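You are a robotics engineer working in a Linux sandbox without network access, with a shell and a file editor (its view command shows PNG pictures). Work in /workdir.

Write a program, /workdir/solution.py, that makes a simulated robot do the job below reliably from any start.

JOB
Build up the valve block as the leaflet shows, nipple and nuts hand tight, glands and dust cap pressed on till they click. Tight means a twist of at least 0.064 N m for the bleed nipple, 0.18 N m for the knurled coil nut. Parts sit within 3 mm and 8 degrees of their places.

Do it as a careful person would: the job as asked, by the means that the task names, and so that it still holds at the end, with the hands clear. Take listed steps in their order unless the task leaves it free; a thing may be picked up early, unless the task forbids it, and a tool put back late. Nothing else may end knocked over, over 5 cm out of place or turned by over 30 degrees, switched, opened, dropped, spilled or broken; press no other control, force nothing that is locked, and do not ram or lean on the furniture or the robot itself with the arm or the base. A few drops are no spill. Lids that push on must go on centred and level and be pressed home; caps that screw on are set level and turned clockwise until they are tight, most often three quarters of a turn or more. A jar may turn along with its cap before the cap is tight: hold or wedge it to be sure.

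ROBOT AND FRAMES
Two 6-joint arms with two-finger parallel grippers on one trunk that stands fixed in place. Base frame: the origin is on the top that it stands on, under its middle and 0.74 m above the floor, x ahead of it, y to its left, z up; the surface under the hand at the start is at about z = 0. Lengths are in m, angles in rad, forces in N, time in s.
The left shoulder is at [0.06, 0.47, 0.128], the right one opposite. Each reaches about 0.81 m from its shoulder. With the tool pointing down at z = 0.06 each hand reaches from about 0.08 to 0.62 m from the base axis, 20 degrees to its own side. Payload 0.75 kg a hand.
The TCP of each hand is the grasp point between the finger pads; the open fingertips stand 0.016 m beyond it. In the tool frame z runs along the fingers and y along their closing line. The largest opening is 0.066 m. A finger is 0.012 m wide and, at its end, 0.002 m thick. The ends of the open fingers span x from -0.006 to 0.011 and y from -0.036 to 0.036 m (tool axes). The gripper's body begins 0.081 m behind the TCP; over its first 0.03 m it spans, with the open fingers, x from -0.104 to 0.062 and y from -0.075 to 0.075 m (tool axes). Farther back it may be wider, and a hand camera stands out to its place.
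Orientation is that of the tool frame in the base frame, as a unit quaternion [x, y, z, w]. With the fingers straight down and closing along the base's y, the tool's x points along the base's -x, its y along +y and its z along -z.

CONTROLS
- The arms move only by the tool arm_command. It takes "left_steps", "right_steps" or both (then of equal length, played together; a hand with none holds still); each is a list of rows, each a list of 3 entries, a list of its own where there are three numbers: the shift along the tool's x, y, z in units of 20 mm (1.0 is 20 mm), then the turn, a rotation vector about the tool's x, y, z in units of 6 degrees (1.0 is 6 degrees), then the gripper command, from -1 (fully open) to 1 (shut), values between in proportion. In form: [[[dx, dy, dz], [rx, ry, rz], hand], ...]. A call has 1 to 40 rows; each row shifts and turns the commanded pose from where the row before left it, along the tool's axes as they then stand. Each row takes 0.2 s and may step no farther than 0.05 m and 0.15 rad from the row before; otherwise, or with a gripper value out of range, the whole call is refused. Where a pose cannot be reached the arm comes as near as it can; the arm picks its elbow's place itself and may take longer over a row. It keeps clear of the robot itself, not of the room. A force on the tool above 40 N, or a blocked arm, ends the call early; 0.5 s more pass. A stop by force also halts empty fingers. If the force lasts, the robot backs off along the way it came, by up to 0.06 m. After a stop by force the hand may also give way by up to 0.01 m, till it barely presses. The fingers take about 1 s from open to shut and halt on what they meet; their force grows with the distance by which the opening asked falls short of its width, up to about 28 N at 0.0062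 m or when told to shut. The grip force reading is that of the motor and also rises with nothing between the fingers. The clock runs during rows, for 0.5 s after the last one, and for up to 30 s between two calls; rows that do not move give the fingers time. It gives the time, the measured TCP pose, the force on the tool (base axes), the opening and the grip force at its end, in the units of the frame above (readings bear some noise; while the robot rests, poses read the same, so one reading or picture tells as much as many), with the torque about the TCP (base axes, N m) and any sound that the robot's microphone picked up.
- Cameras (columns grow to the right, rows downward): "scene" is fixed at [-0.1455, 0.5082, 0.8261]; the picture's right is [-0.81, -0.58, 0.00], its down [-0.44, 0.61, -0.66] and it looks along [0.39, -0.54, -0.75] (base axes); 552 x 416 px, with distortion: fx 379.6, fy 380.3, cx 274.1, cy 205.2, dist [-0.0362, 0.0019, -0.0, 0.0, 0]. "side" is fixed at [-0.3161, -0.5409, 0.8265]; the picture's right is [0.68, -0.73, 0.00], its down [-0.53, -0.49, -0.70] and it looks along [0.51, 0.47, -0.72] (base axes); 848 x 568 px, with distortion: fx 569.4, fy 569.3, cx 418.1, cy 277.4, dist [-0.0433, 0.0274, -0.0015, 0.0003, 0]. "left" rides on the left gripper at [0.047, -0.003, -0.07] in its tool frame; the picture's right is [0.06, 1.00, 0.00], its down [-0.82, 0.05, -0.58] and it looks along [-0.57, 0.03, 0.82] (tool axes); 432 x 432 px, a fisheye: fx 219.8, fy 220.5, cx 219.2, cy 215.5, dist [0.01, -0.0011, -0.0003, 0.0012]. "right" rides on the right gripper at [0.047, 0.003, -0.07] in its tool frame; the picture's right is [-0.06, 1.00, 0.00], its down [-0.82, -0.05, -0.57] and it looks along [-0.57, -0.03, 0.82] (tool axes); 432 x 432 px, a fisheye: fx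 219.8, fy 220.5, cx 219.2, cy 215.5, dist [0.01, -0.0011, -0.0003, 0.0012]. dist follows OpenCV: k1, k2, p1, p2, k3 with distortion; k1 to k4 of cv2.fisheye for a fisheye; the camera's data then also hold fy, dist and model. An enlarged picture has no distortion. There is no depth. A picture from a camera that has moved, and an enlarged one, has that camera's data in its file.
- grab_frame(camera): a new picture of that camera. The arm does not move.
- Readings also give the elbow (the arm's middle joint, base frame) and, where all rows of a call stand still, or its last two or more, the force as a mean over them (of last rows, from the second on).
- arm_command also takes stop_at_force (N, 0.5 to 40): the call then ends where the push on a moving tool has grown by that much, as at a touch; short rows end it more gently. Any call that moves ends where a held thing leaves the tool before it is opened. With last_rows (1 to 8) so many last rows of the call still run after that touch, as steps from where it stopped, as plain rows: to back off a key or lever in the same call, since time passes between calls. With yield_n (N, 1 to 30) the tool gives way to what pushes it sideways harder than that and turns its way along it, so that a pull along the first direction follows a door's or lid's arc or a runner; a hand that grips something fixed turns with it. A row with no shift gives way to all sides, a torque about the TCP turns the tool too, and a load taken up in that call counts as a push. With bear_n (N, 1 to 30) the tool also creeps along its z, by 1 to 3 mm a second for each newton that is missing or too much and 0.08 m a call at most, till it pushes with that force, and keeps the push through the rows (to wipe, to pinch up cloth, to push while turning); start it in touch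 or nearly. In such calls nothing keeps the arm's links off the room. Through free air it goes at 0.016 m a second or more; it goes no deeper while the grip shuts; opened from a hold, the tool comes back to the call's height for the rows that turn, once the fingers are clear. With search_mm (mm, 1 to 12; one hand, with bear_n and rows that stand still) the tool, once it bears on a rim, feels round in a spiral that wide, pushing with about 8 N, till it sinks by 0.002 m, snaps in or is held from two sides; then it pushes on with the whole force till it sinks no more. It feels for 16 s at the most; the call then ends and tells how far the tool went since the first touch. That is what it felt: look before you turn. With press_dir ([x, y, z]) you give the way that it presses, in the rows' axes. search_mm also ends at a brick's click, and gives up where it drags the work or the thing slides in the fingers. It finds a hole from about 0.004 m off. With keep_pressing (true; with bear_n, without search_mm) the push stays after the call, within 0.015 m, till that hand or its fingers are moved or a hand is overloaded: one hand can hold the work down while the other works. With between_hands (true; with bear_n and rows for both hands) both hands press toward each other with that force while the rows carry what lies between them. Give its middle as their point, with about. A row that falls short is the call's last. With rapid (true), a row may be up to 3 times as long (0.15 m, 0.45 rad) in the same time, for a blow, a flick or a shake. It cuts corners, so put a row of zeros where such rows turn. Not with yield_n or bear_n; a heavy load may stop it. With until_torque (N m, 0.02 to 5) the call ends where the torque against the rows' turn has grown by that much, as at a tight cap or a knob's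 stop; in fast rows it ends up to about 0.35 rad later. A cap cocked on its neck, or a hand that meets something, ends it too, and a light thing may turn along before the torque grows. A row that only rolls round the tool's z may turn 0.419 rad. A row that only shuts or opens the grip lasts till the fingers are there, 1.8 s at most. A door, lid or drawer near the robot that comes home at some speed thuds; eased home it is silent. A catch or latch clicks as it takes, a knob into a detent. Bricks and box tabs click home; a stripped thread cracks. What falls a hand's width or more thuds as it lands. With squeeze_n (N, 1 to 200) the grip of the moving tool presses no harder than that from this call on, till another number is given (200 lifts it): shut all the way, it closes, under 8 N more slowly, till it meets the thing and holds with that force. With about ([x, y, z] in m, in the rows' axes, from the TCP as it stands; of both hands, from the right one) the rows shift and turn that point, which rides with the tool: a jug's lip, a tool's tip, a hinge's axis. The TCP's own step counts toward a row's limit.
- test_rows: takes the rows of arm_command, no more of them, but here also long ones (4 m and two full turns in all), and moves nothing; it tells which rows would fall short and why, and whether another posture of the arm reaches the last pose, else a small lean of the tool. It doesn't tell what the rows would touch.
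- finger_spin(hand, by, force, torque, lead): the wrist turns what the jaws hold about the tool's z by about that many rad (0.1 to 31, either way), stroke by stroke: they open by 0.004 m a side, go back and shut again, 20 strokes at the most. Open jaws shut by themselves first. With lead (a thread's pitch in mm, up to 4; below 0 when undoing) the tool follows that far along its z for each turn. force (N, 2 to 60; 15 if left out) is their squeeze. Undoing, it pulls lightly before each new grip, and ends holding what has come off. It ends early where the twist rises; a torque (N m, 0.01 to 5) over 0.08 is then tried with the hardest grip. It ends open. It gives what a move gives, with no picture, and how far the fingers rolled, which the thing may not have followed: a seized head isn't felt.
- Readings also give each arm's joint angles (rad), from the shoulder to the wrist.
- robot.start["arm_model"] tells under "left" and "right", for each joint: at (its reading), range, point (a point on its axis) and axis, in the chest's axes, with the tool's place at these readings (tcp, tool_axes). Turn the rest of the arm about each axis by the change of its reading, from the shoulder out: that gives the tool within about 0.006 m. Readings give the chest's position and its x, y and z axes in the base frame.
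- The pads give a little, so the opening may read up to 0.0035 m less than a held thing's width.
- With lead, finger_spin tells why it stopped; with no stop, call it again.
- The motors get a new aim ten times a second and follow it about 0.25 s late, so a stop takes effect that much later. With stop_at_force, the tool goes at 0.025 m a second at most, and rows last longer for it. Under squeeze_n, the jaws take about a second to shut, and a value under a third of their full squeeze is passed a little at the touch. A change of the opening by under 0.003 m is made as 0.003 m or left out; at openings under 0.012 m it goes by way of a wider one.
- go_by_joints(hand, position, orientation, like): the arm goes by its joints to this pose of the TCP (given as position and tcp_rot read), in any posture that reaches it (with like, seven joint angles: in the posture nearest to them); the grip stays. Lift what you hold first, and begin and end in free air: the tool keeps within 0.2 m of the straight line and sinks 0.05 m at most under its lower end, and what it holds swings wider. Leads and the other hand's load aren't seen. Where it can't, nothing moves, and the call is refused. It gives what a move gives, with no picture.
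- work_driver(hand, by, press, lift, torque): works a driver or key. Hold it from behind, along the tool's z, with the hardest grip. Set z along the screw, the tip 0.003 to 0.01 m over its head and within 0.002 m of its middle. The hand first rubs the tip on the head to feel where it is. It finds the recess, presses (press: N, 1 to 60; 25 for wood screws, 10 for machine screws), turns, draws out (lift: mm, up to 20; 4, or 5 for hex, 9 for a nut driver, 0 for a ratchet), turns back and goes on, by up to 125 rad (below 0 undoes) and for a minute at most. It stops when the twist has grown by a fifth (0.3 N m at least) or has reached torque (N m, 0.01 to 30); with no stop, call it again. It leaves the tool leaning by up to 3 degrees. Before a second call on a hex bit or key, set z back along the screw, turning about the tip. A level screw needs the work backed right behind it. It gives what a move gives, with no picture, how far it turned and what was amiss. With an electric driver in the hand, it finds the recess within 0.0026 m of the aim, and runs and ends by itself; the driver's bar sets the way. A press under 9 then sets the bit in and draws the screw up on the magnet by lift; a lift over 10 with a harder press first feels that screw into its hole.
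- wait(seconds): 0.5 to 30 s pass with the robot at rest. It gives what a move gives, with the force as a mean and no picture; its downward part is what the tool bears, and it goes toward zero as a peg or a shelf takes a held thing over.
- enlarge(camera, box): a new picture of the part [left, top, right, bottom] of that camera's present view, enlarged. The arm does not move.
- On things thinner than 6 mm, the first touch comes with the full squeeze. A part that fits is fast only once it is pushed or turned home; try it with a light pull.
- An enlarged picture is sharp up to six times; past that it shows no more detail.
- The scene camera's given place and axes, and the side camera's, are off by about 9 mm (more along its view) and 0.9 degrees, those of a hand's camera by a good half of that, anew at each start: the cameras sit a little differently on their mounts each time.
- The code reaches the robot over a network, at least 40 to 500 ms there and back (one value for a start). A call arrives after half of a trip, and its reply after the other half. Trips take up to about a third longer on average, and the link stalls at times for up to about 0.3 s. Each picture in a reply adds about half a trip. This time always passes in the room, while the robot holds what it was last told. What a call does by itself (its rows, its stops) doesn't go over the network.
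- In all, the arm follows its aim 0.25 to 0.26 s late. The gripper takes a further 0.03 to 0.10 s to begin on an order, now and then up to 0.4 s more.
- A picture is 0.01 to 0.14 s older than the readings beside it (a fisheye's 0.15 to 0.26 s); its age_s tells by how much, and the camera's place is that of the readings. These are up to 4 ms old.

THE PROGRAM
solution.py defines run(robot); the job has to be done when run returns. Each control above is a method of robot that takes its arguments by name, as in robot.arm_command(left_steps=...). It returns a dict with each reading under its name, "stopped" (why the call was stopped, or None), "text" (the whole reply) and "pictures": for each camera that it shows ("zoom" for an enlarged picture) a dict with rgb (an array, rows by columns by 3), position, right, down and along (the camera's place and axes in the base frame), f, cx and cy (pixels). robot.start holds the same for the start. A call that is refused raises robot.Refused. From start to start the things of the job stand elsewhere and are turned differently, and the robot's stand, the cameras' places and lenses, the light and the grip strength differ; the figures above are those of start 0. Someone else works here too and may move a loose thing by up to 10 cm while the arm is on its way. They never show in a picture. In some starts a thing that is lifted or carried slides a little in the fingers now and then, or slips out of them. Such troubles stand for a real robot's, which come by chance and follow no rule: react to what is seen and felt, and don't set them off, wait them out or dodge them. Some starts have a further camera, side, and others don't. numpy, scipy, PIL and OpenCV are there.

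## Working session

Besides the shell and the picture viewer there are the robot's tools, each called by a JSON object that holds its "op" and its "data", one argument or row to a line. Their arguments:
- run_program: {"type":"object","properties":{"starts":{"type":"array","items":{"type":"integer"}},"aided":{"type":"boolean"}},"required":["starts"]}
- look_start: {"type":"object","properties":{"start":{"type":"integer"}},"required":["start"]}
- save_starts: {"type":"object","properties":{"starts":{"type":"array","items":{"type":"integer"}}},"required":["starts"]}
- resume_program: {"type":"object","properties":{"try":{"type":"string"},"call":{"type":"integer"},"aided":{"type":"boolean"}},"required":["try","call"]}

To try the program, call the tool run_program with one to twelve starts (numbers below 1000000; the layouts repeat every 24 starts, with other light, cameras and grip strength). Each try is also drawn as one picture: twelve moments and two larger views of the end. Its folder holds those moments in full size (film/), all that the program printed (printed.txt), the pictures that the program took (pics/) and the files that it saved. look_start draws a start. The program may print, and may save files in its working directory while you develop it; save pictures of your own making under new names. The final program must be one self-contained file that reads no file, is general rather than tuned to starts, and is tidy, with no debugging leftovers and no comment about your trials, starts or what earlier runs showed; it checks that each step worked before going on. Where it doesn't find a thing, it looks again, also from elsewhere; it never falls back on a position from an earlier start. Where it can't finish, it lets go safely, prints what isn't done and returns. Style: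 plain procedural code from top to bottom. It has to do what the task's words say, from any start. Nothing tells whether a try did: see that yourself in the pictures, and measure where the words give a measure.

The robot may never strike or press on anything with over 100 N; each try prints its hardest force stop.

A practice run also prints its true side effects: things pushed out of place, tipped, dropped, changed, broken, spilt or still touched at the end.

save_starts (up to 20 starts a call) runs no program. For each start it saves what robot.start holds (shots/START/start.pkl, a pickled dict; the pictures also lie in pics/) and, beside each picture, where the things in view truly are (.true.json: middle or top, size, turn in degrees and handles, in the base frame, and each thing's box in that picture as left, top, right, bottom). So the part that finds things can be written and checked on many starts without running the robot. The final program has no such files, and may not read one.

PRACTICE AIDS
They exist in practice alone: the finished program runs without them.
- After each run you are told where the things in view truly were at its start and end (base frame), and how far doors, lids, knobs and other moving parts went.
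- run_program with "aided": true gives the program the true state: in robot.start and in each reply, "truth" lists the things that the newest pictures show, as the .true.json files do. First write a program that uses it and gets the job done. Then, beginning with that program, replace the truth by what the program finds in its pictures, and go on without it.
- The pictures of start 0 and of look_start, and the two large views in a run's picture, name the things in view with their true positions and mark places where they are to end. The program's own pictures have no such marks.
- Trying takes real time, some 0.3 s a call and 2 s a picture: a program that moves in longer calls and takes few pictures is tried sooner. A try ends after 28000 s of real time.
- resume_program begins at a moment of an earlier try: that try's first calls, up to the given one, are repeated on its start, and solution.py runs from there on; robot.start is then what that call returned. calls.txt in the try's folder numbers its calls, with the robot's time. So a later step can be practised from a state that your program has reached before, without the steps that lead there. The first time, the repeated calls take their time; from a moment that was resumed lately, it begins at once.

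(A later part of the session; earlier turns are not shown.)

```bash
cd /workdir; cat src/a_geom.py src/b_arm.py
```

```text
"""Builds up the disconnect valve block as its leaflet shows.

Each hand camera is first calibrated on the block. The parts are then looked for on the
table and fitted in the leaflet's order. Every part is measured where it stands, again in
the fingers and once more in its place. Lengths are in m, unless a table says mm.
"""
import re

import cv2
import numpy as np
from scipy.optimize import minimize
from scipy.spatial.transform import Rotation

MM = 0.001
HANDS = ('left', 'right')

# The block's frame lies on the table under its middle, x toward the nipple, y toward the tubes.
BLOCK_HALF = (0.086, 0.050)
BLOCK_TOP = 0.050
TUBE_TOP = 0.102
BORES = [(-0.056, -0.025), (-0.002, -0.025)]
PORTS = [(0.056, -0.025)]
TUBES = [(-0.058, 0.025), (0.0, 0.025), (0.058, 0.025)]

# Sizes in mm from a part's own foot. outline and hole: radius and height of its corners; rings:
# further visible circles; rest: height of its foot where it is laid out; tips: height of the fingertips
# when it is held, waist: where it is held if it has fallen over, width: its width there; mouth and seat: height of its foot over the table when
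# it first meets its place and when it is home; squeeze: the grip in N.
KINDS = {
    'piston': dict(outline=[(14, 0), (14.8, 0.8), (14.8, 17.2), (14, 18), (6, 18), (6, 48.5), (4.5, 50)],
                   rings=[(14.8, 6.5), (14.8, 9.5)],
                   rest=0, tips=35, waist=36, width=12, mouth=50, seat=18, squeeze=200, places=BORES),
    'gland': dict(outline=[(14.5, 0), (14.5, 8), (19.1, 8), (19.1, 16), (18.1, 17)], hole=[(6.5, 0), (6.5, 17)],
                  rest=0, tips=9.5, waist=12.5, width=38, mouth=68, seat=43.3, squeeze=200, places=BORES),
    'nipple': dict(outline=[(5, 0), (5, 9), (7, 9), (7, 20), (6.1, 21), (3.1, 21), (3.1, 24.6), (4.2, 27),
                            (4.2, 28.5), (2.45, 32)],
                   rest=21, tips=11.5, waist=15, width=14, mouth=50, seat=41, squeeze=24, places=PORTS),
    'cap': dict(outline=[(7.2, 0), (7.2, 12), (5.5, 15)],
                rest=0, tips=4, waist=8, width=14.4, mouth=73, seat=62.3, squeeze=12, places=PORTS),
    'plunger': dict(outline=[(2.5, 0), (5.1, 4.5), (5.1, 45.1), (4.2, 46)], rings=[(5.1, 30), (5.1, 32)],
                    rest=12, tips=34, waist=38, width=10.2, mouth=102, seat=66, squeeze=200, places=TUBES),
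    'seal': dict(outline=[(13, 0), (14, 1), (14, 4), (13, 5)], hole=[(9.3, 0), (8.5, 0.8), (8.5, 4.2), (9.3, 5)],
                 rest=30.5, tips=-1, waist=2.5, width=28, mouth=102, seat=50.5, squeeze=200, places=TUBES),
    'coil': dict(outline=[(17.6, 0), (19.1, 1.5), (19.1, 38.5), (17.6, 40)],
                 hole=[(9.5, 0), (8.3, 1.2), (8.3, 38.8), (9.5, 40)],
                 rest=0, tips=22, waist=13, width=38, mouth=102, seat=55, squeeze=200, places=TUBES),
    'nut': dict(outline=[(13, 0), (13, 20.5), (11.5, 22)],
                rest=0, tips=4, waist=12, width=26, mouth=102, seat=95, squeeze=200, places=TUBES),
}

# pitch in mm; turn: rad from the thread's start till it is nearly home; twist: N m that count as
# tight, with a margin; flats: rad between the ways to grip it; tips: the fingertips' height in mm.
THREADS = {
    'nipple': dict(pitch=1.0, turn=35, twist=0.12, flats=np.pi / 3, tips=54.5),
    'nut': dict(pitch=1.5, turn=18, twist=0.21, flats=0.01, tips=101.5),
}
CLICKING = ('gland', 'cap')
COIL_TURN = np.radians(2)   # a coil is set this far round, since its nut takes it back a little
LABEL = np.radians(62)          # how far a coil's label reaches to either side, opposite the connector

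ARM = {}
WORLD = {}


class Trouble(Exception):
    """A step could not be done."""


def size_of(kind, name):
    return KINDS[kind][name] * MM


def height_of(kind):
    return KINDS[kind]['outline'][-1][1] * MM


# ---------------------------------------------------------------- frames

def rot(vector):
    return cv2.Rodrigues(np.asarray(vector, float))[0]


def rot_z(angle):
    return rot([0, 0, angle])


def rotvec(matrix):
    return Rotation.from_matrix(matrix).as_rotvec()


def frame(axes, place):
    pose = np.eye(4)
    pose[:3, :3] = axes
    pose[:3, 3] = place
    return pose


def upright(place, yaw=0.0):
    return frame(rot_z(yaw), place)


def inverse(pose):
    return frame(pose[:3, :3].T, -pose[:3, :3].T @ pose[:3, 3])


def apply(pose, points):
    return np.asarray(points) @ pose[:3, :3].T + pose[:3, 3]


def nudged(pose, change):
    return pose @ frame(rot(change[3:]), change[:3])


def shifted(pose, shift):
    return frame(pose[:3, :3], pose[:3, 3] + shift)


def turned(pose, centre, angle):
    return upright(centre, angle) @ upright(-centre) @ pose


def yaw_of(pose):
    return np.arctan2(pose[1, 0] - pose[0, 1], pose[0, 0] + pose[1, 1])


def tilt_of(pose):
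    return np.arccos(np.clip(pose[2, 2], -1, 1))


def wrap(angle, period=2 * np.pi):
    return (angle + period / 2) % period - period / 2


def squared_up(columns):
    u, _, vt = np.linalg.svd(np.array(columns, float).T)
    return u @ vt


# ---------------------------------------------------------------- arms

JOINTS = [0, 1, 3, 4, 5, 6]
SLIDING = np.array([2.5, 11, 7, 2, 3, 2.5]) * 0.001     # how far a moving joint trails its aim, rad
STICKING = np.array([3, 13, 10, 3, 8, 4]) * 0.001       # how far off its aim a joint may rest, rad
STIFFNESS = np.array([43, 265, 227, 10.4, 37, 10.4])    # N m per rad
PAD = np.array([0.003, 0, 0.016])                       # between the fingertips, in the tool frame
WRIST = 0.2                                             # from the TCP back to the wrist's middle
STRETCH = 0.588                                         # from the shoulder to the wrist at the most
FULLY_OPEN = 0.066
RAIL = np.array([(x, y, -0.09) for x in (-0.045, 0, 0.038) for y in np.linspace(-0.075, 0.075, 5)])


def learn_arms(start):
    chest = np.array(start['chest position'])
    for hand in HANDS:
        model = start['arm_model'][hand]
        axes = np.array(model['axis'])[JOINTS]
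        points = np.array(model['point'])[JOINTS] + chest
        tool = frame(squared_up(model['tool_axes']), np.array(model['tcp']) + chest)
        lens = start['pictures'][hand]
        zero = np.array(model['at'])[JOINTS]
        ARM[hand] = dict(zero=zero, axes=axes / np.linalg.norm(axes, axis=1)[:, None], points=points, tool=tool,
                         limits=np.array(model['range'])[JOINTS], shoulder=points[1], side=np.sign(points[1][1]),
                         lens=lens, mount=inverse(tool) @ camera_pose(lens), error=np.zeros(12),
                         q=zero, aim=zero, drift=np.zeros(6), opening=FULLY_OPEN, reply=start, unsure=True)


def forward(hand, q):
    """Gives the tool's pose as it is read at the joint angles q, and its Jacobian."""
    arm = ARM[hand]
    pose = np.eye(4)
    axes, points = np.empty((6, 3)), np.empty((6, 3))
    for i in range(6):
        axes[i] = pose[:3, :3] @ arm['axes'][i]
        points[i] = apply(pose, arm['points'][i])
        turn = rot(arm['axes'][i] * (q[i] - arm['zero'][i]))
        pose = pose @ frame(turn, arm['points'][i] - turn @ arm['points'][i])
    pose = pose @ arm['tool']
    return pose, np.vstack([np.cross(axes, pose[:3, 3] - points).T, axes.T])


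def pose_gap(goal, pose):
    return np.r_[goal[:3, 3] - pose[:3, 3], rotvec(goal[:3, :3] @ pose[:3, :3].T)]


def backward(hand, goal, q):
    """Gives the joint angles near q at which the tool's pose reads as goal."""
    q = np.array(q, float)
    for _ in range(30):
        pose, jacobian = forward(hand, q)
        step = np.linalg.solve(jacobian.T @ jacobian + 1e-6 * np.eye(6), jacobian.T @ pose_gap(goal, pose))
        q += step * min(1, 0.4 / max(np.abs(step).max(), 1e-9))
        q[2] = max(q[2], 0.2)
        if np.abs(step).max() < 1e-5:
            break
    return q


def true_tool(hand, q=None):
    arm = ARM[hand]
    return forward(hand, (arm['q'] if q is None else q) + arm['error'][:6])[0]


def true_mount(hand):
    return nudged(ARM[hand]['mount'], ARM[hand]['error'][6:])


def bearing(hand, place):
    way = np.asarray(place)[:2] - ARM[hand]['shoulder'][:2]
    return np.arctan2(way[1], way[0])


def heading_of(tool):
    return np.arctan2(-tool[0, 1], tool[1, 1])


def roll_of(hand, pose):
    """Gives how far the tool is turned about the vertical, out of the arm's own plane."""
    return wrap(heading_of(pose) - bearing(hand, apply(pose, [0, 0, -WRIST])))


def tool_axes(yaw, lean=0.0):
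    """Gives the axes of a tool that points down, leant about its closing line."""
    return rot_z(yaw) @ np.diag([-1.0, 1, -1]) @ rot([0, lean, 0])


def joints_for(hand, pose, near=None):
    """Gives the joint readings at which the tool truly has this pose."""
    arm = ARM[hand]
    if near is None:
        near = [-arm['side'] * bearing(hand, pose[:3, 3]), 0.2, 1.5, 0, 1.4, arm['side'] * roll_of(hand, pose)]
    return backward(hand, pose, near + arm['error'][:6]) - arm['error'][:6]


def reach_left(hand, pose):
    """Gives the room left before the arm is stretched, meets its own base or is wound up at the wrist, in m."""
    shoulder = ARM[hand]['shoulder']
    stretch = np.linalg.norm(apply(pose, [0, 0, -WRIST]) - shoulder)
    rail = apply(pose, RAIL)
    folded = np.linalg.norm(rail[:, :2] - shoulder[:2], axis=1) - np.where(rail[:, 2] < 0.16, 0.108, 0.085)
    return min(STRETCH - stretch, stretch - 0.125, folded.min(), (2.85 - abs(roll_of(hand, pose))) * 0.1)


def within_reach(hand, pose):
    """Gives the pose, drawn toward the shoulder as far as the arm's length needs."""
    way = apply(pose, [0, 0, -WRIST]) - ARM[hand]['shoulder']
    most = np.sqrt(max((STRETCH - 0.001) ** 2 - way[2] ** 2, 0.01))
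    return shifted(pose, np.r_[way[:2] * min(0, most / np.hypot(*way[:2]) - 1), 0])


def take_reply(hand, reply):
    arm = ARM[hand]
    read = frame(Rotation.from_quat(reply[hand + '_tcp_rot']).as_matrix(), reply[hand + '_position'])
    q = np.array(reply[hand + '_joint angles'])[JOINTS]
    pose, jacobian = forward(hand, q)
    weights = 1 / np.array([0.00006] * 3 + [0.0008] * 3)
    system = np.vstack([jacobian * weights[:, None], np.eye(6) / 0.0004])
    arm['q'] = q + np.linalg.lstsq(system, np.r_[pose_gap(read, pose) * weights, np.zeros(6)], rcond=None)[0]
    arm['reply'] = reply


def sag(hand, q):
    """Gives by how much the joints come to rest beyond their aims under the arm's weight."""
    lever = -forward(hand, q)[1][2]
    return np.array([0, 0.05 * lever[1] - 0.006, 0.035 * lever[2], 0, 0, 0]) + ARM[hand]['drift']


def fix_aim(robot, hand):
    """Makes the pose that the rows count from known again. The hand must be in free air."""
    arm = ARM[hand]
    aim = arm['q'] - sag(hand, arm['q'])
    pose = forward(hand, aim)[0]
    try:
        take_reply(hand, robot.go_by_joints(hand=hand, position=pose[:3, 3].tolist(),
                                            orientation=Rotation.from_matrix(pose[:3, :3]).as_quat().tolist(),
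                                            like=arm['reply'][hand + '_joint angles']))
    except robot.Refused:
        return
    arm['aim'] = aim
    arm['unsure'] = False


def rows_for(hand, aims, longest=0.046, widest=0.14):
    """Turns joint aims into rows. Gives them with the aim that each one ends at."""
    arm = ARM[hand]
    grip = 1 - 2 * arm['opening'] / FULLY_OPEN
    rows, passed, last = [], [], arm['aim']
    pose = forward(hand, last)[0]
    for aim in aims:
        gap = pose_gap(forward(hand, aim)[0], pose)
        turn = max(np.linalg.norm(gap[3:]), np.abs(aim - last).max())
        count = int(max(np.linalg.norm(gap[:3]) / longest, turn / widest)) + 1
        for between in np.linspace(last, aim, count + 1)[1:]:
            after = forward(hand, between)[0]
            step = inverse(pose) @ after
            rows.append([(step[:3, 3] / 0.02).tolist(), (rotvec(step[:3, :3]) / np.radians(6)).tolist(), grip])
            passed.append(between)
            pose = after
        last = aim
    return rows, passed


def play(robot, hand, aims, opening=None, **options):
    """Sends joint aims as rows."""
    arm = ARM[hand]
    if opening is not None:
        arm['opening'] = float(np.clip(opening, 0, FULLY_OPEN))
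    rows, passed = rows_for(hand, aims)
    for first in range(0, len(rows), 40):
        reply = robot.arm_command(**{hand + '_steps': rows[first:first + 40]}, **options)
        take_reply(hand, reply)
        WORLD['clicked'] |= bool(re.search('heard:.*(snap|click)', reply['text']))
        arm['aim'] = passed[first:first + 40][-1]
        if reply['stopped'] or 'out of reach' in reply['text']:
            arm['unsure'] = True
        if reply['stopped']:
            arm['aim'] = arm['q'] - sag(hand, arm['q'])
            raise Trouble(reply['stopped'])


def allowed(robot, hand, pose):
    """Asks the robot whether it would take the tool to this pose and a little nearer to its shoulder."""
    arm = ARM[hand]
    q = joints_for(hand, pose)
    if q[4] < 0.35 or (q < arm['limits'][:, 0] + 0.08).any() or (q > arm['limits'][:, 1] - 0.08).any():
        return False
    inward = arm['shoulder'][:2] - pose[:2, 3]
    middle = [0.24, 0.25 * arm['side'], 0.22]
    poses = [frame(tool_axes(bearing(hand, middle) + roll_of(hand, pose)), middle),
             within_reach(hand, shifted(pose, [0, 0, 0.1])), shifted(pose, np.r_[0.008 * inward / np.hypot(*inward), 0])]
    rows = rows_for(hand, [joints_for(hand, pose) for pose in poses], 0.2, 0.6)[0]
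    text = robot.test_rows(**{hand + '_steps': rows})['text']
    short = re.search(r'fall short: row ([\d, ]+)', text)
    numbers = [int(number) for number in re.findall(r'\d+', short.group(1))] if short else [0]
    return numbers[-1] < len(rows) or numbers[0] < len(rows) - 1 and 'another posture' in text


def straight(hand, start, end, pace=0.03):
    """Gives joint angles from start to end that keep the TCP on a straight line."""
    a, b = forward(hand, start)[0], forward(hand, end)[0]
    turn = max(np.abs(end - start).max(), np.linalg.norm(pose_gap(b, a)[3:]))
    count = int(max(np.linalg.norm(b[:3, 3] - a[:3, 3]) / pace, turn / 0.115)) + 2
    evenly = np.arange(1, count + 1) / count
    way, bend = [], 0
    for share in evenly - 0.5 * np.sin(2 * np.pi * evenly) / (2 * np.pi) * min(1, 6 / count):
        guess = start + (end - start) * share
        pose = frame(forward(hand, guess)[0][:3, :3], a[:3, 3] + (b[:3, 3] - a[:3, 3]) * share)
        way.append(backward(hand, pose, guess + bend))
        bend = way[-1] - guess
    return way


def follow(robot, hand, way, push=0.0, opening=None, **options):
    """Moves through the joint angles of way, ahead of weight and friction, bearing down with push N."""
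    aims, last = [], ARM[hand]['q']
    moving = np.zeros(6)
    for q in way:
        moving = np.clip(moving + (q - last) / 0.003, -1, 1)
        load = -forward(hand, q)[1][2] * push / STIFFNESS
        aims.append(q - sag(hand, q) + SLIDING * np.clip(moving + load / 0.003, -1, 1) + load)
        last = q
    play(robot, hand, aims, opening, **options)


def go(robot, hand, pose, pace=0.03, **options):
    """Moves the tool straight to a pose nearby."""
    q = ARM[hand]['q']
    follow(robot, hand, straight(hand, q, joints_for(hand, pose, q), pace), **options)


def shiver(robot, hand, goal, joints):
    """Frees these joints from friction with a fading shiver about goal, and learns how far off they rest."""
    arm = ARM[hand]
    middle = np.where(joints, goal - sag(hand, goal), arm['aim'])
    swings = [middle + STICKING * joints * size * (-1) ** i for i, size in enumerate(np.linspace(2.0, 0.6, 12))]
    play(robot, hand, swings + [middle])
    note('shiver', hand=hand, q=arm['q'], middle=middle, goal=goal, joints=joints)
    arm['drift'] = np.clip(arm['drift'] + (arm['q'] - goal) * joints * [0.5, 0.7, 0.7, 0.5, 0.5, 0.5], -0.03, 0.03)


def miss_of(hand, goal, point):
    return apply(true_tool(hand), point) - apply(true_tool(hand, goal), point)


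def settle(robot, hand, goal, point, aside, above, tries=3):
    """Brings a point of the tool to within so much of where it is at the joint angles goal."""
    for _ in range(tries):
        miss = miss_of(hand, goal, point)
        if np.hypot(*miss[:2]) < aside and abs(miss[2]) < above:
            break
        shiver(robot, hand, goal, np.ones(6))


def creep(robot, hand, goal, point, aside, above, tries=4):
    """Does the same without shivering, by moving the aims on by what is missing."""
    arm = ARM[hand]
    for _ in range(tries):
        miss = miss_of(hand, goal, point)
        if np.hypot(*miss[:2]) < aside and abs(miss[2]) < above:
            break
        missing = goal - arm['q']
        way = np.sign(missing) * (np.abs(missing) > 0.002)
        ahead = goal - sag(hand, goal) + SLIDING * way
        onward = arm['aim'] + 0.7 * missing * np.abs(way)
        play(robot, hand, [np.where((ahead - onward) * way > 0, ahead, onward)] * 2)


def point_speeds(hand, q, point):
    """Gives where a point of the tool is and how it moves with each joint."""
    pose, jacobian = forward(hand, q + ARM[hand]['error'][:6])
    lever = pose[:3, :3] @ point
    return pose[:3, 3] + lever, jacobian[:3] + np.cross(jacobian[3:].T, lever).T


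def swung_to(hand, q, point, height):
    """Gives the joint angles at which the shoulder alone has brought a point of the tool to this height."""
    q = q.copy()
    for _ in range(3):
        place, speeds = point_speeds(hand, q, point)
        q[1] += (height - place[2]) / speeds[2, 1]
    return q


def take_aim(robot, hand, point, spot, allowed_miss):
    """Bends the wrist till the shoulder alone would bring a point of the tool down on spot. Gives the miss."""
    arm = ARM[hand]
    for attempt in range(9):
        place, speeds = point_speeds(hand, swung_to(hand, arm['q'], point, spot[2]), point)
        missing = (spot - place)[:2]
        if np.linalg.norm(missing) < allowed_miss + 0.00005 * attempt:
            break
        goal = arm['q'].copy()
        goal[3:5] += np.linalg.solve(speeds[:2, 3:5], missing)
        shiver(robot, hand, goal, np.array([0, 0, 0, 1, 1, 0]))
    note('aim', tries=attempt, missing=missing)
    return np.linalg.norm(missing)


def ease(robot, hand):
    """Takes back whatever the hand presses with."""
    q = ARM[hand]['q']
    play(robot, hand, [q - sag(hand, q)] * 2)


def bear_down(robot, hand, force):
    """Presses straight down with about this force, or pulls up if it is below zero."""
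    q = ARM[hand]['q']
    load = -forward(hand, q)[1][2] / STIFFNESS * force
    rest = q - sag(hand, q) + SLIDING * np.sign(load) * (np.abs(load) > 0.001)
    play(robot, hand, [rest + load * share for share in (0.3, 0.55, 0.75, 0.9, 1, 1)])


def set_fingers(robot, hand, opening, **options):
    play(robot, hand, [ARM[hand]['aim']], opening, **options)
    return ARM[hand]['reply'][hand + '_opening']
```

```bash
cd /workdir; cat src/c_vision.py src/d_room.py src/e_block.py
```

```text
# ---------------------------------------------------------------- pictures

def camera_pose(picture):
    return frame(squared_up([picture['right'], picture['down'], picture['along']]), picture['position'])


def project(picture, points):
    """Gives the pixels of points that are given in the camera's frame."""
    middle = [picture['cx'], picture['cy']]
    if picture.get('model') == 'fisheye':
        off = np.hypot(points[:, 0], points[:, 1]) + 1e-12
        angle = np.arctan2(off, points[:, 2])
        bent = angle * np.polyval([*picture['dist'][3::-1], 1], angle ** 2)
        return points[:, :2] * (bent / off)[:, None] * [picture['f'], picture['fy']] + middle
    return picture['f'] * points[:, :2] / np.maximum(points[:, 2:], 1e-4) + middle


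def inside(picture, pixels, border=3):
    size = np.array(picture['rgb'].shape[1::-1])
    return ((pixels > border) & (pixels < size - 1 - border)).all(axis=-1)


def unhidden(picture, pixels):
    """Tells which pixels lie in the picture and beside the fingers."""
    seen = inside(picture, pixels)
    u, v = np.round(pixels[seen]).astype(int).T
    seen[seen] = picture['fingers'][v, u] == 0
    return seen


def finger_outline(gap):
    """Gives the corners of the finger on the tool's +y side, for jaws that are gap apart."""
    corners = [(9, 0, 16), (-2, 0, 16), (9, 2.5, 16), (-2, 2.5, 16), (14, 2, -10), (14, 14.5, -10),
               (-15, 3, -20), (-15, 18, -20), (18, 5, -45), (18, 28, -45), (-20, 5, -45), (-20, 28, -45)]
    return np.array(corners) * MM + [0, gap / 2, 0]


def photograph(robot, hand, box):
    """Takes an enlarged picture and adds the camera's true pose and a mask of the fingers to it."""
    arm = ARM[hand]
    picture = dict(robot.enlarge(camera=hand, box=[int(round(b)) for b in box])['pictures']['zoom'])
    arm['q'] = backward(hand, camera_pose(picture) @ inverse(arm['mount']), arm['q'])
    picture['q'] = arm['q']
    picture['pose'] = true_tool(hand) @ true_mount(hand)
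    picture['soft'] = cv2.GaussianBlur(np.sqrt(picture['rgb'].astype(np.float32)) * 16, (0, 0), 0.9)
    picture['fingers'] = np.zeros(picture['rgb'].shape[:2], np.uint8)
    for side in (1, -1):
        corners = finger_outline(arm['reply'][hand + '_opening']) * [1, side, 1]
        pixels = np.clip(project(picture, apply(inverse(true_mount(hand)), corners)), -9000, 9000)
        cv2.fillConvexPoly(picture['fingers'], cv2.convexHull(pixels.astype(np.int32)), 1)
    return picture


def photograph_around(robot, hand, points, margin):
    """Takes an enlarged picture that holds these points with a margin round them."""
    local = apply(inverse(true_tool(hand) @ true_mount(hand)), points)
    pixels = project(ARM[hand]['lens'], local)
    low, high = pixels.min(axis=0), pixels.max(axis=0)
    half = (high - low).max() / 2 + margin * ARM[hand]['lens']['f'] / np.linalg.norm(local, axis=1).mean()
    half = np.clip(half, 40, 150)
    middle = np.clip((low + high) / 2, half, np.array(ARM[hand]['lens']['rgb'].shape[1::-1]) - half)
    return photograph(robot, hand, np.r_[middle - half, middle + half])


# An edge model is a function of the eye's place. It gives points on the edges that can be
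# seen from there, with the edges' directions, in the thing's own frame.

def circle(x, y, z, radius, count=40):
    angle = np.arange(count) * 2 * np.pi / count
    return (np.c_[x + radius * np.cos(angle), y + radius * np.sin(angle), np.full(count, z)],
            np.c_[-np.sin(angle), np.cos(angle), np.zeros(count)])


def segment(start, end, count=8):
    start, end = np.array(start, float), np.array(end, float)
    shares = (np.arange(count) + 0.5) / count
    return start + shares[:, None] * (end - start), np.tile((end - start) / np.linalg.norm(end - start), (count, 1))


def flanks(x, y, low, high, radius, eye, count=8):
    way = eye[:2] - [x, y]
    facing, spread = np.arctan2(way[1], way[0]), np.arccos(min(radius / np.linalg.norm(way), 1))
    return [segment([x + radius * np.cos(a), y + radius * np.sin(a), low],
                    [x + radius * np.cos(a), y + radius * np.sin(a), high], count)
            for a in (facing + spread, facing - spread)]


def hidden(points, eye, posts):
    """Tells which points lie behind upright tubes (x, y, low, high, radius, bore)."""
    behind = np.zeros(len(points), bool)
    way = eye - points
    for x, y, low, high, radius, bore in posts:
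        enter, leave = np.sort(np.clip((np.array([[low], [high]]) - points[:, 2]) / (way[:, 2] + 1e-12), 0, 1), axis=0)
        off = points[:, :2] - [x, y]
        nearest = np.clip(-(off * way[:, :2]).sum(1) / ((way[:, :2] ** 2).sum(1) + 1e-12), enter, leave)
        least, first, last = [np.linalg.norm(off + at[:, None] * way[:, :2], axis=1) for at in (nearest, enter, leave)]
        behind |= (leave > enter + 1e-4) & (least < radius) & (np.maximum(first, last) > bore)
    return behind


def visible(edges, eye, posts):
    points, directions = np.vstack([e[0] for e in edges]), np.vstack([e[1] for e in edges])
    seen = ~hidden(points, eye, posts)
    return points[seen], directions[seen]


def posts_of(kind, foot=(0, 0, 0), grown=-0.00015):
    outline = np.array(KINDS[kind]['outline']) * MM
    bores, heights = np.array(KINDS[kind].get('hole', [(0, 0)])).T * MM
    return [(foot[0], foot[1], foot[2] + a[1], foot[2] + b[1], min(a[0], b[0]) + grown,
             np.interp([a[1], b[1]], heights, bores).max() - grown)
            for a, b in zip(outline, outline[1:]) if b[1] > a[1]]


def key_edges(kind, eye):
    """Gives the edges that show how a part is turned: the nipple's hexagon, the coil's connector and label."""
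    if kind == 'coil':
        corners = np.array([(7, 18.5, 36), (7, 28.8, 36), (-7, 28.8, 36), (-7, 18.5, 36)]) * MM
        label = [rot_z(side * LABEL) @ np.array([(0, 0), (-19.1, -19.1), (3, 24)]) * MM for side in (-1, 1)]
        return [segment(a, b) for a, b in [*zip(corners, corners[1:]), *[ends.T for ends in label]]]
    edges = []
    if kind == 'nipple':
        for facing in np.arange(6) * np.pi / 3:
            turn = rot_z(facing) * MM
            edges.append(segment(turn @ [7, -4, 20], turn @ [7, 4, 20], 6))
            edges.append(segment(turn @ [6.1, -3.5, 21], turn @ [6.1, 3.5, 21], 4))
            if (turn.T @ eye)[0] > 0.01 * MM:
                edges.append(segment(turn @ [7, -4, 9], turn @ [7, 4, 9], 6))
                edges += [segment(turn @ [7, y, 9], turn @ [7, y, 20], 4) for y in (-4.04, 4.04)]
    return edges


def part_model(kind, sunk=-1.0, keyed=True):
    """Gives the edge model of a part that is hidden up to sunk over its foot."""
    outline = [c for c in KINDS[kind]['outline'] if kind != 'nipple' or not 6 < c[0] < 8]
    outline, rings = np.array(outline) * MM, np.array(KINDS[kind].get('hole', []) + KINDS[kind].get('rings', [])) * MM

    def model(eye):
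        edges = [circle(0, 0, z, radius, 24 + int(radius / 0.0008)) for radius, z in [*outline, *rings]]
        for a, b in zip(outline, outline[1:]):
            if a[0] == b[0] and b[1] - a[1] > 0.003:
                edges += flanks(0, 0, a[1], b[1], a[0], eye, 3 + int((b[1] - a[1]) / 0.003))
        points, directions = visible(edges + (key_edges(kind, eye) if keyed else []), eye, posts_of(kind))
        return points[points[:, 2] > sunk], directions[points[:, 2] > sunk]
    return model


def block_model(eye):
    """Gives the edges of the block that the parts fitted so far leave in sight."""
    x, y = BLOCK_HALF
    corners = [(-x, -y, BLOCK_TOP), (x, -y, BLOCK_TOP), (x, y, BLOCK_TOP), (-x, y, BLOCK_TOP)]
    edges = [segment(corners[i - 1], corners[i], 40 if i % 2 else 24) for i in range(4)]
    edges += [circle(*bore, BLOCK_TOP, 0.0155) for bore in BORES] + [circle(*PORTS[0], BLOCK_TOP, 0.0056, 20)]
    posts = []
    for tube in TUBES:
        edges += [circle(*tube, TUBE_TOP - 0.0002, 0.0055, 24)]
        edges += flanks(*tube, BLOCK_TOP + 0.005, TUBE_TOP - 0.003, 0.008, eye)
        posts.append((*tube, BLOCK_TOP, TUBE_TOP - 0.0007, 0.0077, 0))
    for kind, place in WORLD['fitted']:
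        posts += posts_of(kind, (*place, KINDS[kind]['seat'] * MM), 0.001)
    return visible(edges, eye, posts)


def edge_normals(picture, pose, points, directions):
    pixels = project(picture, apply(pose, points))
    along = project(picture, apply(pose, points + 1e-4 * directions)) - pixels
    along /= np.linalg.norm(along, axis=1)[:, None] + 1e-12
    return pixels, np.c_[-along[:, 1], along[:, 0]]


def find_edges(picture, pixels, normals, reach):
    """Looks for an edge within reach across each pixel. Gives where it is and whether there is one."""
    steps = np.arange(-reach - 1, reach + 1.01, 0.5)
    along = np.c_[-normals[:, 1], normals[:, 0]]
    profile = 0
    for aside in (-1.5, 0, 1.5):
        grid = ((pixels + aside * along)[:, None] + steps[None, :, None] * normals[:, None]).astype(np.float32)
        profile = profile + cv2.remap(picture['soft'], grid[..., 0], grid[..., 1], cv2.INTER_LINEAR,
                                      borderMode=cv2.BORDER_REPLICATE) / 3
    steps, slope = steps[1:-1], np.sqrt(((profile[:, 2:] - profile[:, :-2]) ** 2).mean(2))
    peaks = np.zeros_like(slope)
    peaks[:, 1:-1] = slope[:, 1:-1] * ((slope[:, 1:-1] >= slope[:, :-2]) & (slope[:, 1:-1] > slope[:, 2:]))
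    liking = np.minimum(peaks, 25) ** 0.7 * np.exp(-0.5 * (steps / (0.6 * reach)) ** 2)
    best, rows = np.clip(liking.argmax(1), 1, len(steps) - 2), np.arange(len(pixels))
    a, b, c = slope[rows, best - 1], slope[rows, best], slope[rows, best + 1]
    offset = steps[best] + 0.25 * np.clip((a - c) / np.minimum(a - 2 * b + c, -1e-6), -1, 1)
    return pixels + offset[:, None] * normals, peaks[rows, best] > 2.5


def edge_maps(soft, full=8.0, spread=3):
    """Gives, for twelve directions across an edge, how clearly such an edge lies near each pixel."""
    across_x, across_y = cv2.Sobel(soft, cv2.CV_32F, 1, 0) / 8, cv2.Sobel(soft, cv2.CV_32F, 0, 1) / 8
    maps = []
    for angle in np.arange(12) * np.pi / 12:
        cos, sin = np.float32(np.cos(angle)), np.float32(np.sin(angle))
        across = np.linalg.norm(across_x * cos + across_y * sin, axis=2)
        along = np.linalg.norm(across_y * cos - across_x * sin, axis=2)
        clear = cv2.dilate(np.clip((across - 2 * along) / full, 0, 1), np.ones((spread, spread)))
        maps.append(cv2.GaussianBlur(clear, (0, 0), 1.2))
    return maps


def edges_of(picture):
    if 'edges' not in picture:
        picture['edges'] = edge_maps(picture['soft'])
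    return picture['edges']


def direction_bins(normals):
    return np.round(np.arctan2(normals[:, 1], normals[:, 0]) / np.pi * 12).astype(int) % 12


def best_shift(picture, pose, model, reach):
    """Slides the model's edges over the picture. Gives the shift in pixels at which they match best."""
    pixels, normals = edge_normals(picture, pose, *model(inverse(pose)[:3, 3]))
    seen = unhidden(picture, pixels)
    maps = [np.pad(m, reach) for m in edges_of(picture)]
    match = np.zeros((2 * reach + 1, 2 * reach + 1), np.float32)
    for (u, v), k in zip(np.round(pixels[seen]).astype(int), direction_bins(normals[seen])):
        match += maps[k][v:v + 2 * reach + 1, u:u + 2 * reach + 1]
    return np.array(np.unravel_index(match.argmax(), match.shape)[::-1]) - reach


def slid(picture, pose, model, reach, ways):
    """Moves a pose (in the camera's frame) along two of its own directions to the best match."""
    for _ in range(2):
        middle = model(inverse(pose)[:3, 3])[0].mean(axis=0)
        pixels = project(picture, apply(pose, np.vstack([middle, middle + np.array(ways) * MM])))
        amounts = np.linalg.solve((pixels[1:] - pixels[0]).T, best_shift(picture, pose, model, reach))
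        pose = pose @ upright(amounts @ np.array(ways) * MM)
        reach = min(reach, 12)
    return pose


def fit(picture, pose, model, doubt, reaches=(6, 4, 3, 2, 2), expected=None):
    """Fits a pose (in the camera's frame) to the edges. Gives it and the share of edges that agree.

    doubt tells how far the pose may lie from the expected one, along and about its own axes.
    """
    expected = pose if expected is None else expected
    prior = np.diag(1 / np.array(doubt) ** 2)
    share = 0.0
    for reach in reaches:
        points, directions = model(inverse(pose)[:3, 3])
        pixels, normals = edge_normals(picture, pose, points, directions)
        seen = unhidden(picture, pixels)
        if seen.sum() < 15:
            return pose, 0.0
        found, there = find_edges(picture, pixels[seen], normals[seen], reach)
        points, normals, found = points[seen][there], normals[seen][there], found[there]
        for narrowing in (1, 1.5, 2, 2.5):
            misses = [((project(picture, apply(nudged(pose, change), points)) - found) * normals).sum(1)
                      for change in np.vstack([np.zeros(6), np.eye(6) * 1e-5])]
            jacobian = (np.array(misses[1:]) - misses[0]).T / 1e-5
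            weights = 1 / (1 + (misses[0] / max(0.5, reach * 0.4 / narrowing)) ** 2) ** 2
            away = inverse(expected) @ pose
            pull = jacobian.T @ (weights * misses[0]) + prior @ np.r_[away[:3, 3], rotvec(away[:3, :3])]
            pose = nudged(pose, -np.linalg.solve(jacobian.T @ (jacobian * weights[:, None]) + prior, pull))
        share = (np.abs(misses[0]) < 1.0).sum() / seen.sum()
    return pose, share


def silhouette(picture, kind, pose):
    """Gives the pixels that a part covers at this pose in the camera's frame."""
    def filled(corners):
        points = np.vstack([circle(0, 0, height * MM, radius * MM)[0] for radius, height in corners])
        pixels = np.clip(project(picture, apply(pose, points)) * 16, -99999, 99999).astype(np.int32)
        return cv2.fillConvexPoly(np.zeros_like(picture['fingers']), cv2.convexHull(pixels), 1, shift=4) > 0

    outline = KINDS[kind]['outline']
    body = np.any([filled(pair) for pair in zip(outline, outline[1:])], axis=0)
    return body & ~np.all([filled([corner]) for corner in KINDS[kind].get('hole', [(0, 0)])], axis=0)


def least(cost, count, step):
    """Gives the count values near zero at which cost is least."""
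    values = np.zeros(count)
    for size in (step, -step / 3):
        simplex = values + np.vstack([np.zeros(count), np.eye(count) * size])
        values = minimize(cost, values, method='Nelder-Mead', options=dict(initial_simplex=simplex, xatol=0.03, fatol=1)).x
    return values


def top_view(picture, layer, height, corner, size, step):
    """Redraws a layer of the picture as seen from straight above, true for things at this height."""
    x, y = np.meshgrid(corner[0] + np.arange(size[0]) * step, corner[1] + np.arange(size[1]) * step)
    local = apply(inverse(picture['pose']), np.c_[x.ravel(), y.ravel(), np.full(x.size, height)])
    grid = project(picture, local).astype(np.float32).reshape(*x.shape, 2)
    return cv2.remap(layer, grid[..., 0], grid[..., 1], cv2.INTER_LINEAR)


# ---------------------------------------------------------------- keeping clear

MAST = (np.array([0, 0, 0.087]), np.array([-0.163, 0, 0.571]))
CARRY = 0.128       # a thing or fingertip at this height passes over everything on the table


def box_points(xs, ys, zs, step=14):
    grid = np.meshgrid(*[np.linspace(a, b, int((b - a) / step) + 2) for a, b in (xs, ys)], zs)
    return np.stack(grid, axis=-1).reshape(-1, 3) * MM


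BODY = np.vstack([box_points((-28, 28), (-75, 75), (-72, -111)), box_points((-106, -42), (-24, 24), (-88, -150)),
                  box_points((42, 63), (-20, 20), (-56, -95)), box_points((-35, 35), (-35, 35), (-150, -210), 30)])


def hand_points(gap):
    corners = finger_outline(gap)
    finger = np.vstack([corners] + [corners[a] + (corners[b] - corners[a]) * share for share in (0.25, 0.5, 0.75)
                                    for a, b in ((2, 5), (3, 7), (5, 9), (7, 11), (2, 3), (5, 7), (2, 7))])
    return np.vstack([finger, finger * [1, -1, 1], BODY])


def cylinders_of(kind, pose):
    """Gives upright cylinders (x, y, top, radius) that together hold a part at this pose."""
    corners = np.array(KINDS[kind]['outline'] + [(30, 24), (30, 36)] * (kind == 'coil')) * MM
    if abs(pose[2, 2]) < 0.99:
        corners = np.vstack([corners, (corners[1:] + corners[:-1]) / 2])
    middles = apply(pose, corners[:, 1:] * [0, 0, 1])
    return [(x, y, z + radius * np.sin(tilt_of(pose)), radius + MM) for (x, y, z), radius in zip(middles, corners[:, 0])]


def lowest_of(kind, pose):
    radii, heights = np.array(KINDS[kind]['outline']).T * MM
    return (pose[2, 3] + heights * pose[2, 2] - radii * np.sin(tilt_of(pose))).min()


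def standing_things(leave_out=(), skip=None):
    """Gives all that stands on the table or the block as cylinders (x, y, top, radius)."""
    things = [(0, 0, 0.045, 0.047), (0, 0, 0.1, 0.036)]
    for hand in HANDS:
        things += [(*ARM[hand]['shoulder'][:2], 0.02, 0.105), (*ARM[hand]['shoulder'][:2], 0.16, 0.055)]
    things += WORLD['racks']
    for part in WORLD['parts']:
        if part is not skip:
            things += cylinders_of(part['kind'], part['pose'])
    if 'block' in WORLD:
        posts = [(*tube, 0, TUBE_TOP, 0.008, 0) for tube in TUBES]
        for kind, place in WORLD['fitted']:
            posts += posts_of(kind, (*place, size_of(kind, 'seat')), 0.001)
        things += [(*apply(WORLD['block'], [x, y, 0])[:2], high, radius)
                   for x, y, _, high, radius, _ in posts if (x, y) not in leave_out]
    return np.array(things)


def distance_to(points, things):
    near = things[(things[:, 2] > points[:, 2].min() - 0.03)
                  & (np.linalg.norm(things[:, :2] - points[:, :2].mean(axis=0), axis=1) < things[:, 3] + 0.2)]
    low = points[points[:, 2] < 0.19]
    aside = np.hypot(low[:, None, 0] - near[:, 0], low[:, None, 1] - near[:, 1]) - near[:, 3]
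    return np.maximum(aside, low[:, None, 2] - near[:, 2]).min(initial=1.0)


def distance_to_block(points):
    x, y, z = apply(inverse(WORLD['block']), points).T
    return min(np.max([abs(x) - BLOCK_HALF[0], abs(y) - BLOCK_HALF[1], z - BLOCK_TOP], axis=0).min(),
               np.max([abs(x) - 0.117, abs(y) - 0.043, z - 0.009], axis=0).min())


def distance_to_leaflet(points):
    x, y, z = apply(inverse(WORLD['block'] @ WORLD['leaflet']), points).T
    return np.max([0.89 * (0.45 * z - y) - 0.005, abs(x) - 0.22, z - 0.29], axis=0).min()


def clearance(points, things, over_block=False):
    """Gives how near the hand's points come to the things, the mast, the table, the block and the leaflet."""
    body, way = points[-len(BODY):], MAST[1] - MAST[0]
    along = np.clip((points - MAST[0]) @ way / (way @ way), 0, 1)
    rooms = [distance_to(points, things), body[:, 2].min(),
             np.linalg.norm(points - MAST[0] - along[:, None] * way, axis=1).min() - 0.026]
    if 'block' in WORLD:
        rooms += [distance_to_block(body if over_block else points), distance_to_leaflet(points)]
    return min(rooms)


def discomfort(room):
    """Turns a clearance into a cost that is nil from 25 mm on and steep under 5 mm."""
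    return max(0, 0.025 - room) / 0.025 + max(0, 0.005 - room) / 0.001


def travel(robot, hand, goal, hanging=0.0, opening=None):
    """Moves up, across and down to goal by the clearest of a few ways. hanging: a load's depth under the tips."""
    arm = ARM[hand]
    if arm['unsure']:
        go(robot, hand, within_reach(hand, shifted(true_tool(hand), [0, 0, 0.02])))
        fix_aim(robot, hand)
    here, things = true_tool(hand), standing_things()
    points = hand_points(max(arm['reply'][hand + '_opening'], opening or 0))

    def raised(pose):
        return within_reach(hand, shifted(pose, [0, 0, max(0, CARRY + hanging - apply(pose, points)[:, 2].min())]))

    corners = [arm['q'], joints_for(hand, raised(here), arm['q']), joints_for(hand, raised(goal))]
    corners.append(joints_for(hand, goal, corners[2]))
    a, b = true_tool(hand, corners[1]), true_tool(hand, corners[2])
    detours = [[]]
    for x in (0.2, 0.25):
        for y in (0.1, 0.22):
            for share in (0, 0.5, 1):
                place = [x, y * arm['side'], max(a[2, 3], b[2, 3])]
                roll = roll_of(hand, a) + share * (roll_of(hand, b) - roll_of(hand, a))
                detours.append([joints_for(hand, frame(tool_axes(bearing(hand, place) + roll), place))])
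    best = None
    for detour in detours:
        stops = [corners[1], *detour, corners[2]]
        across = [q for start, end in zip(stops, stops[1:]) for q in straight(hand, start, end)]
        rooms = [clearance(apply(true_tool(hand, q), points), things) for q in across]
        shortfall = min(0.008, rooms[0], rooms[-1]) - min(rooms)
        if best is None or shortfall < best[0]:
            best = shortfall, across
        if shortfall < 0.002:
            break
    way = straight(hand, corners[0], corners[1], 0.015) if np.abs(corners[1] - corners[0]).max() > 0.01 else []
    way += best[1]
    if np.abs(corners[3] - corners[2]).max() > 0.001:
        way += straight(hand, corners[2], corners[3], 0.02)
    follow(robot, hand, way, opening=opening)


def viewpoint(hand, spot, height, aside, liked=None):
    """Gives a clear tool pose whose camera looks down on spot from this height and so far from aside."""
    things, points = standing_things(), hand_points(FULLY_OPEN)
    heading = bearing(hand, spot)
    roll = roll_of(hand, true_tool(hand)) if liked is None else wrap(liked - heading)
    choices = []
    for yaw in heading + np.r_[roll, np.arange(-2.7, 2.71, 0.3)]:
        axes = tool_axes(yaw)
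        eye = np.r_[np.asarray(spot)[:2], 0] + rot_z(yaw) @ [-aside, 0, height]
        wanted = frame(axes, eye - axes @ ARM[hand]['mount'][:3, 3])
        pose = within_reach(hand, wanted)
        cramped = reach_left(hand, pose) < 0 or np.linalg.norm(pose[:2, 3] - ARM[hand]['shoulder'][:2]) < 0.15
        cost = discomfort(clearance(apply(pose, points), things)) + 30 * np.linalg.norm(pose[:3, 3] - wanted[:3, 3])
        choices.append((cost + 0.2 * abs(roll_of(hand, pose) - roll) + 50 * cramped, pose))
    return min(choices, key=lambda choice: choice[0])[1]


def park(robot, hand):
    place = [0.24, 0.41 * ARM[hand]['side'], 0.27]
    roll = np.clip(roll_of(hand, true_tool(hand)), -1, 1)
    travel(robot, hand, frame(tool_axes(bearing(hand, place) + roll), place))


def make_way(robot, hand):
    """Takes the other hand aside before this one works."""
    if WORLD.get('busy') not in (None, hand):
        park(robot, WORLD['busy'])
    WORLD['busy'] = hand


# ---------------------------------------------------------------- the block and the calibration

FREE = (0.1, 0.1, 0.1, 1, 1, 1)
LEVEL = [(1, 0, 0), (0, 1, 0)]


def search_block(picture):
    """Looks for the block anywhere in the picture. Gives its pose in the camera's frame and the agreement."""
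    step, corner, size, rim = 0.002, (-0.05, -0.25), 250, 60
    view = top_view(picture, picture['soft'], BLOCK_TOP, corner, (size, size), step)
    maps = [np.pad(m, rim) for m in edge_maps(view, 12.0, 4)]
    points, directions = block_model(np.array([0, 0, 1.0]))
    flat = points[:, 2] < BLOCK_TOP + MM
    guesses = []
    for yaw in np.radians(np.arange(0, 360, 4)):
        cells = np.round((points[flat] @ rot_z(yaw).T)[:, :2] / step).astype(int) + rim
        bins = direction_bins(directions[flat] @ rot_z(yaw + np.pi / 2).T)
        match = sum(maps[k][v:v + size, u:u + size] for (u, v), k in zip(cells, bins))
        v, u = np.unravel_index(match.argmax(), match.shape)
        guesses.append((match.max(), upright([corner[0] + u * step, corner[1] + v * step, 0], yaw)))
    guesses.sort(key=lambda guess: -guess[0])
    fits = [fit(picture, inverse(picture['pose']) @ pose, block_model, FREE, (12, 10, 8, 6, 4, 3, 2, 2))
            for _, pose in guesses[:8]]
    return max(fits, key=lambda result: result[1])


def calibrate():
    """Finds the block's pose, the joints' offsets and the cameras' seats that explain all views of the block."""
    doubt = np.r_[1, 1, 10, ([0.03, 0.01, 0.01, 0.06, 0.03, 0.04] + [0.006] * 3 + [0.008] * 3) * 2]
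    middle = upright([0, 0, 0.06])

    def misfit(values):
        WORLD['block'] = upright([values[0], values[1], 0], values[2])
        ARM['left']['error'], ARM['right']['error'] = values[3:15], values[15:]
        gaps = [pose_gap(true_tool(hand, q) @ true_mount(hand) @ seen @ middle, WORLD['block'] @ middle)
                for hand, q, seen in WORLD['views']]
        gaps = np.array(gaps) / ([0.0003] * 3 + [0.0025] * 3)
        return np.r_[values / doubt, gaps.ravel()]

    values = np.r_[WORLD['block'][:2, 3], yaw_of(WORLD['block']), ARM['left']['error'], ARM['right']['error']]
    for _ in range(3):
        now = misfit(values)
        jacobian = np.array([misfit(values + change) - now for change in np.eye(27) * 1e-6]).T / 1e-6
        values = values - np.linalg.lstsq(jacobian, now, rcond=None)[0]
    return np.abs(misfit(values)[27:]).reshape(-1, 6).max(axis=1)


def view_block(robot, hand, anywhere):
    """Photographs the block and calibrates anew. Tells whether the block was seen."""
    if anywhere:
        picture = photograph(robot, hand, [65, 0, 365, 300])
        seen, share = search_block(picture)
    else:
        corners = [(x * BLOCK_HALF[0], y * BLOCK_HALF[1], BLOCK_TOP) for x in (-1, 1) for y in (-1, 1)]
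        picture = photograph_around(robot, hand, apply(WORLD['block'], corners), 0.015)
        seen = slid(picture, inverse(picture['pose']) @ WORLD['block'], block_model, 50, LEVEL)
        seen, share = fit(picture, seen, block_model, FREE, (10, 8, 6, 4, 3, 2, 2))
    if share < 0.65:
        return False
    if not WORLD['views']:
        WORLD['block'] = picture['pose'] @ seen
    WORLD['views'].append((hand, picture['q'], seen))
    misfits = calibrate()
    if misfits.max() > 6 and len(misfits) > 2:
        del WORLD['views'][misfits.argmax()]
        calibrate()
    return True


def calibrate_hand(robot, hand):
    make_way(robot, hand)
    side = ARM[hand]['side']
    for x, y in ((0.2, 0.05), (0.25, 0.08), (0.17, 0.1), (0.3, 0.1), (0.22, 0.15)):
        travel(robot, hand, frame(tool_axes(0), [x, y * side, 0.23]))
        if view_block(robot, hand, True):
            break
    else:
        raise Trouble('the valve block was not found')
    middle = apply(WORLD['block'], [0, 0, 0.06])
    heading = bearing(hand, middle)
    things, points = standing_things(), hand_points(FULLY_OPEN)
    for roll, inward, sideways in ((2.4, 0.15, 0), (1.6, 0.55, 0), (0.8, 0.25, 0.4), (0, 0.05, 0), (-0.5, 0.5, 0),
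                                   (-1.2, 0.2, -0.3), (-2.3, 0.2, 0.1), (-1.5, 0.45, 0.3), (0.3, 0.3, -0.3)):
        lean = rot(rot_z(heading) @ [sideways * -side, -inward, 0])
        for outward in np.arange(0, 0.08, 0.01):
            axes = lean @ tool_axes(heading + roll * side)
            pose = within_reach(hand, frame(axes, middle + axes @ [-0.02, 0, -0.115] + [outward, 0, outward / 3]))
            if clearance(apply(pose, points), things) > 0.025:
                travel(robot, hand, pose)
                view_block(robot, hand, False)
                break
    if sum(view[0] == hand for view in WORLD['views']) < 5:
        raise Trouble('the %s camera could not be calibrated on the block' % hand)
```

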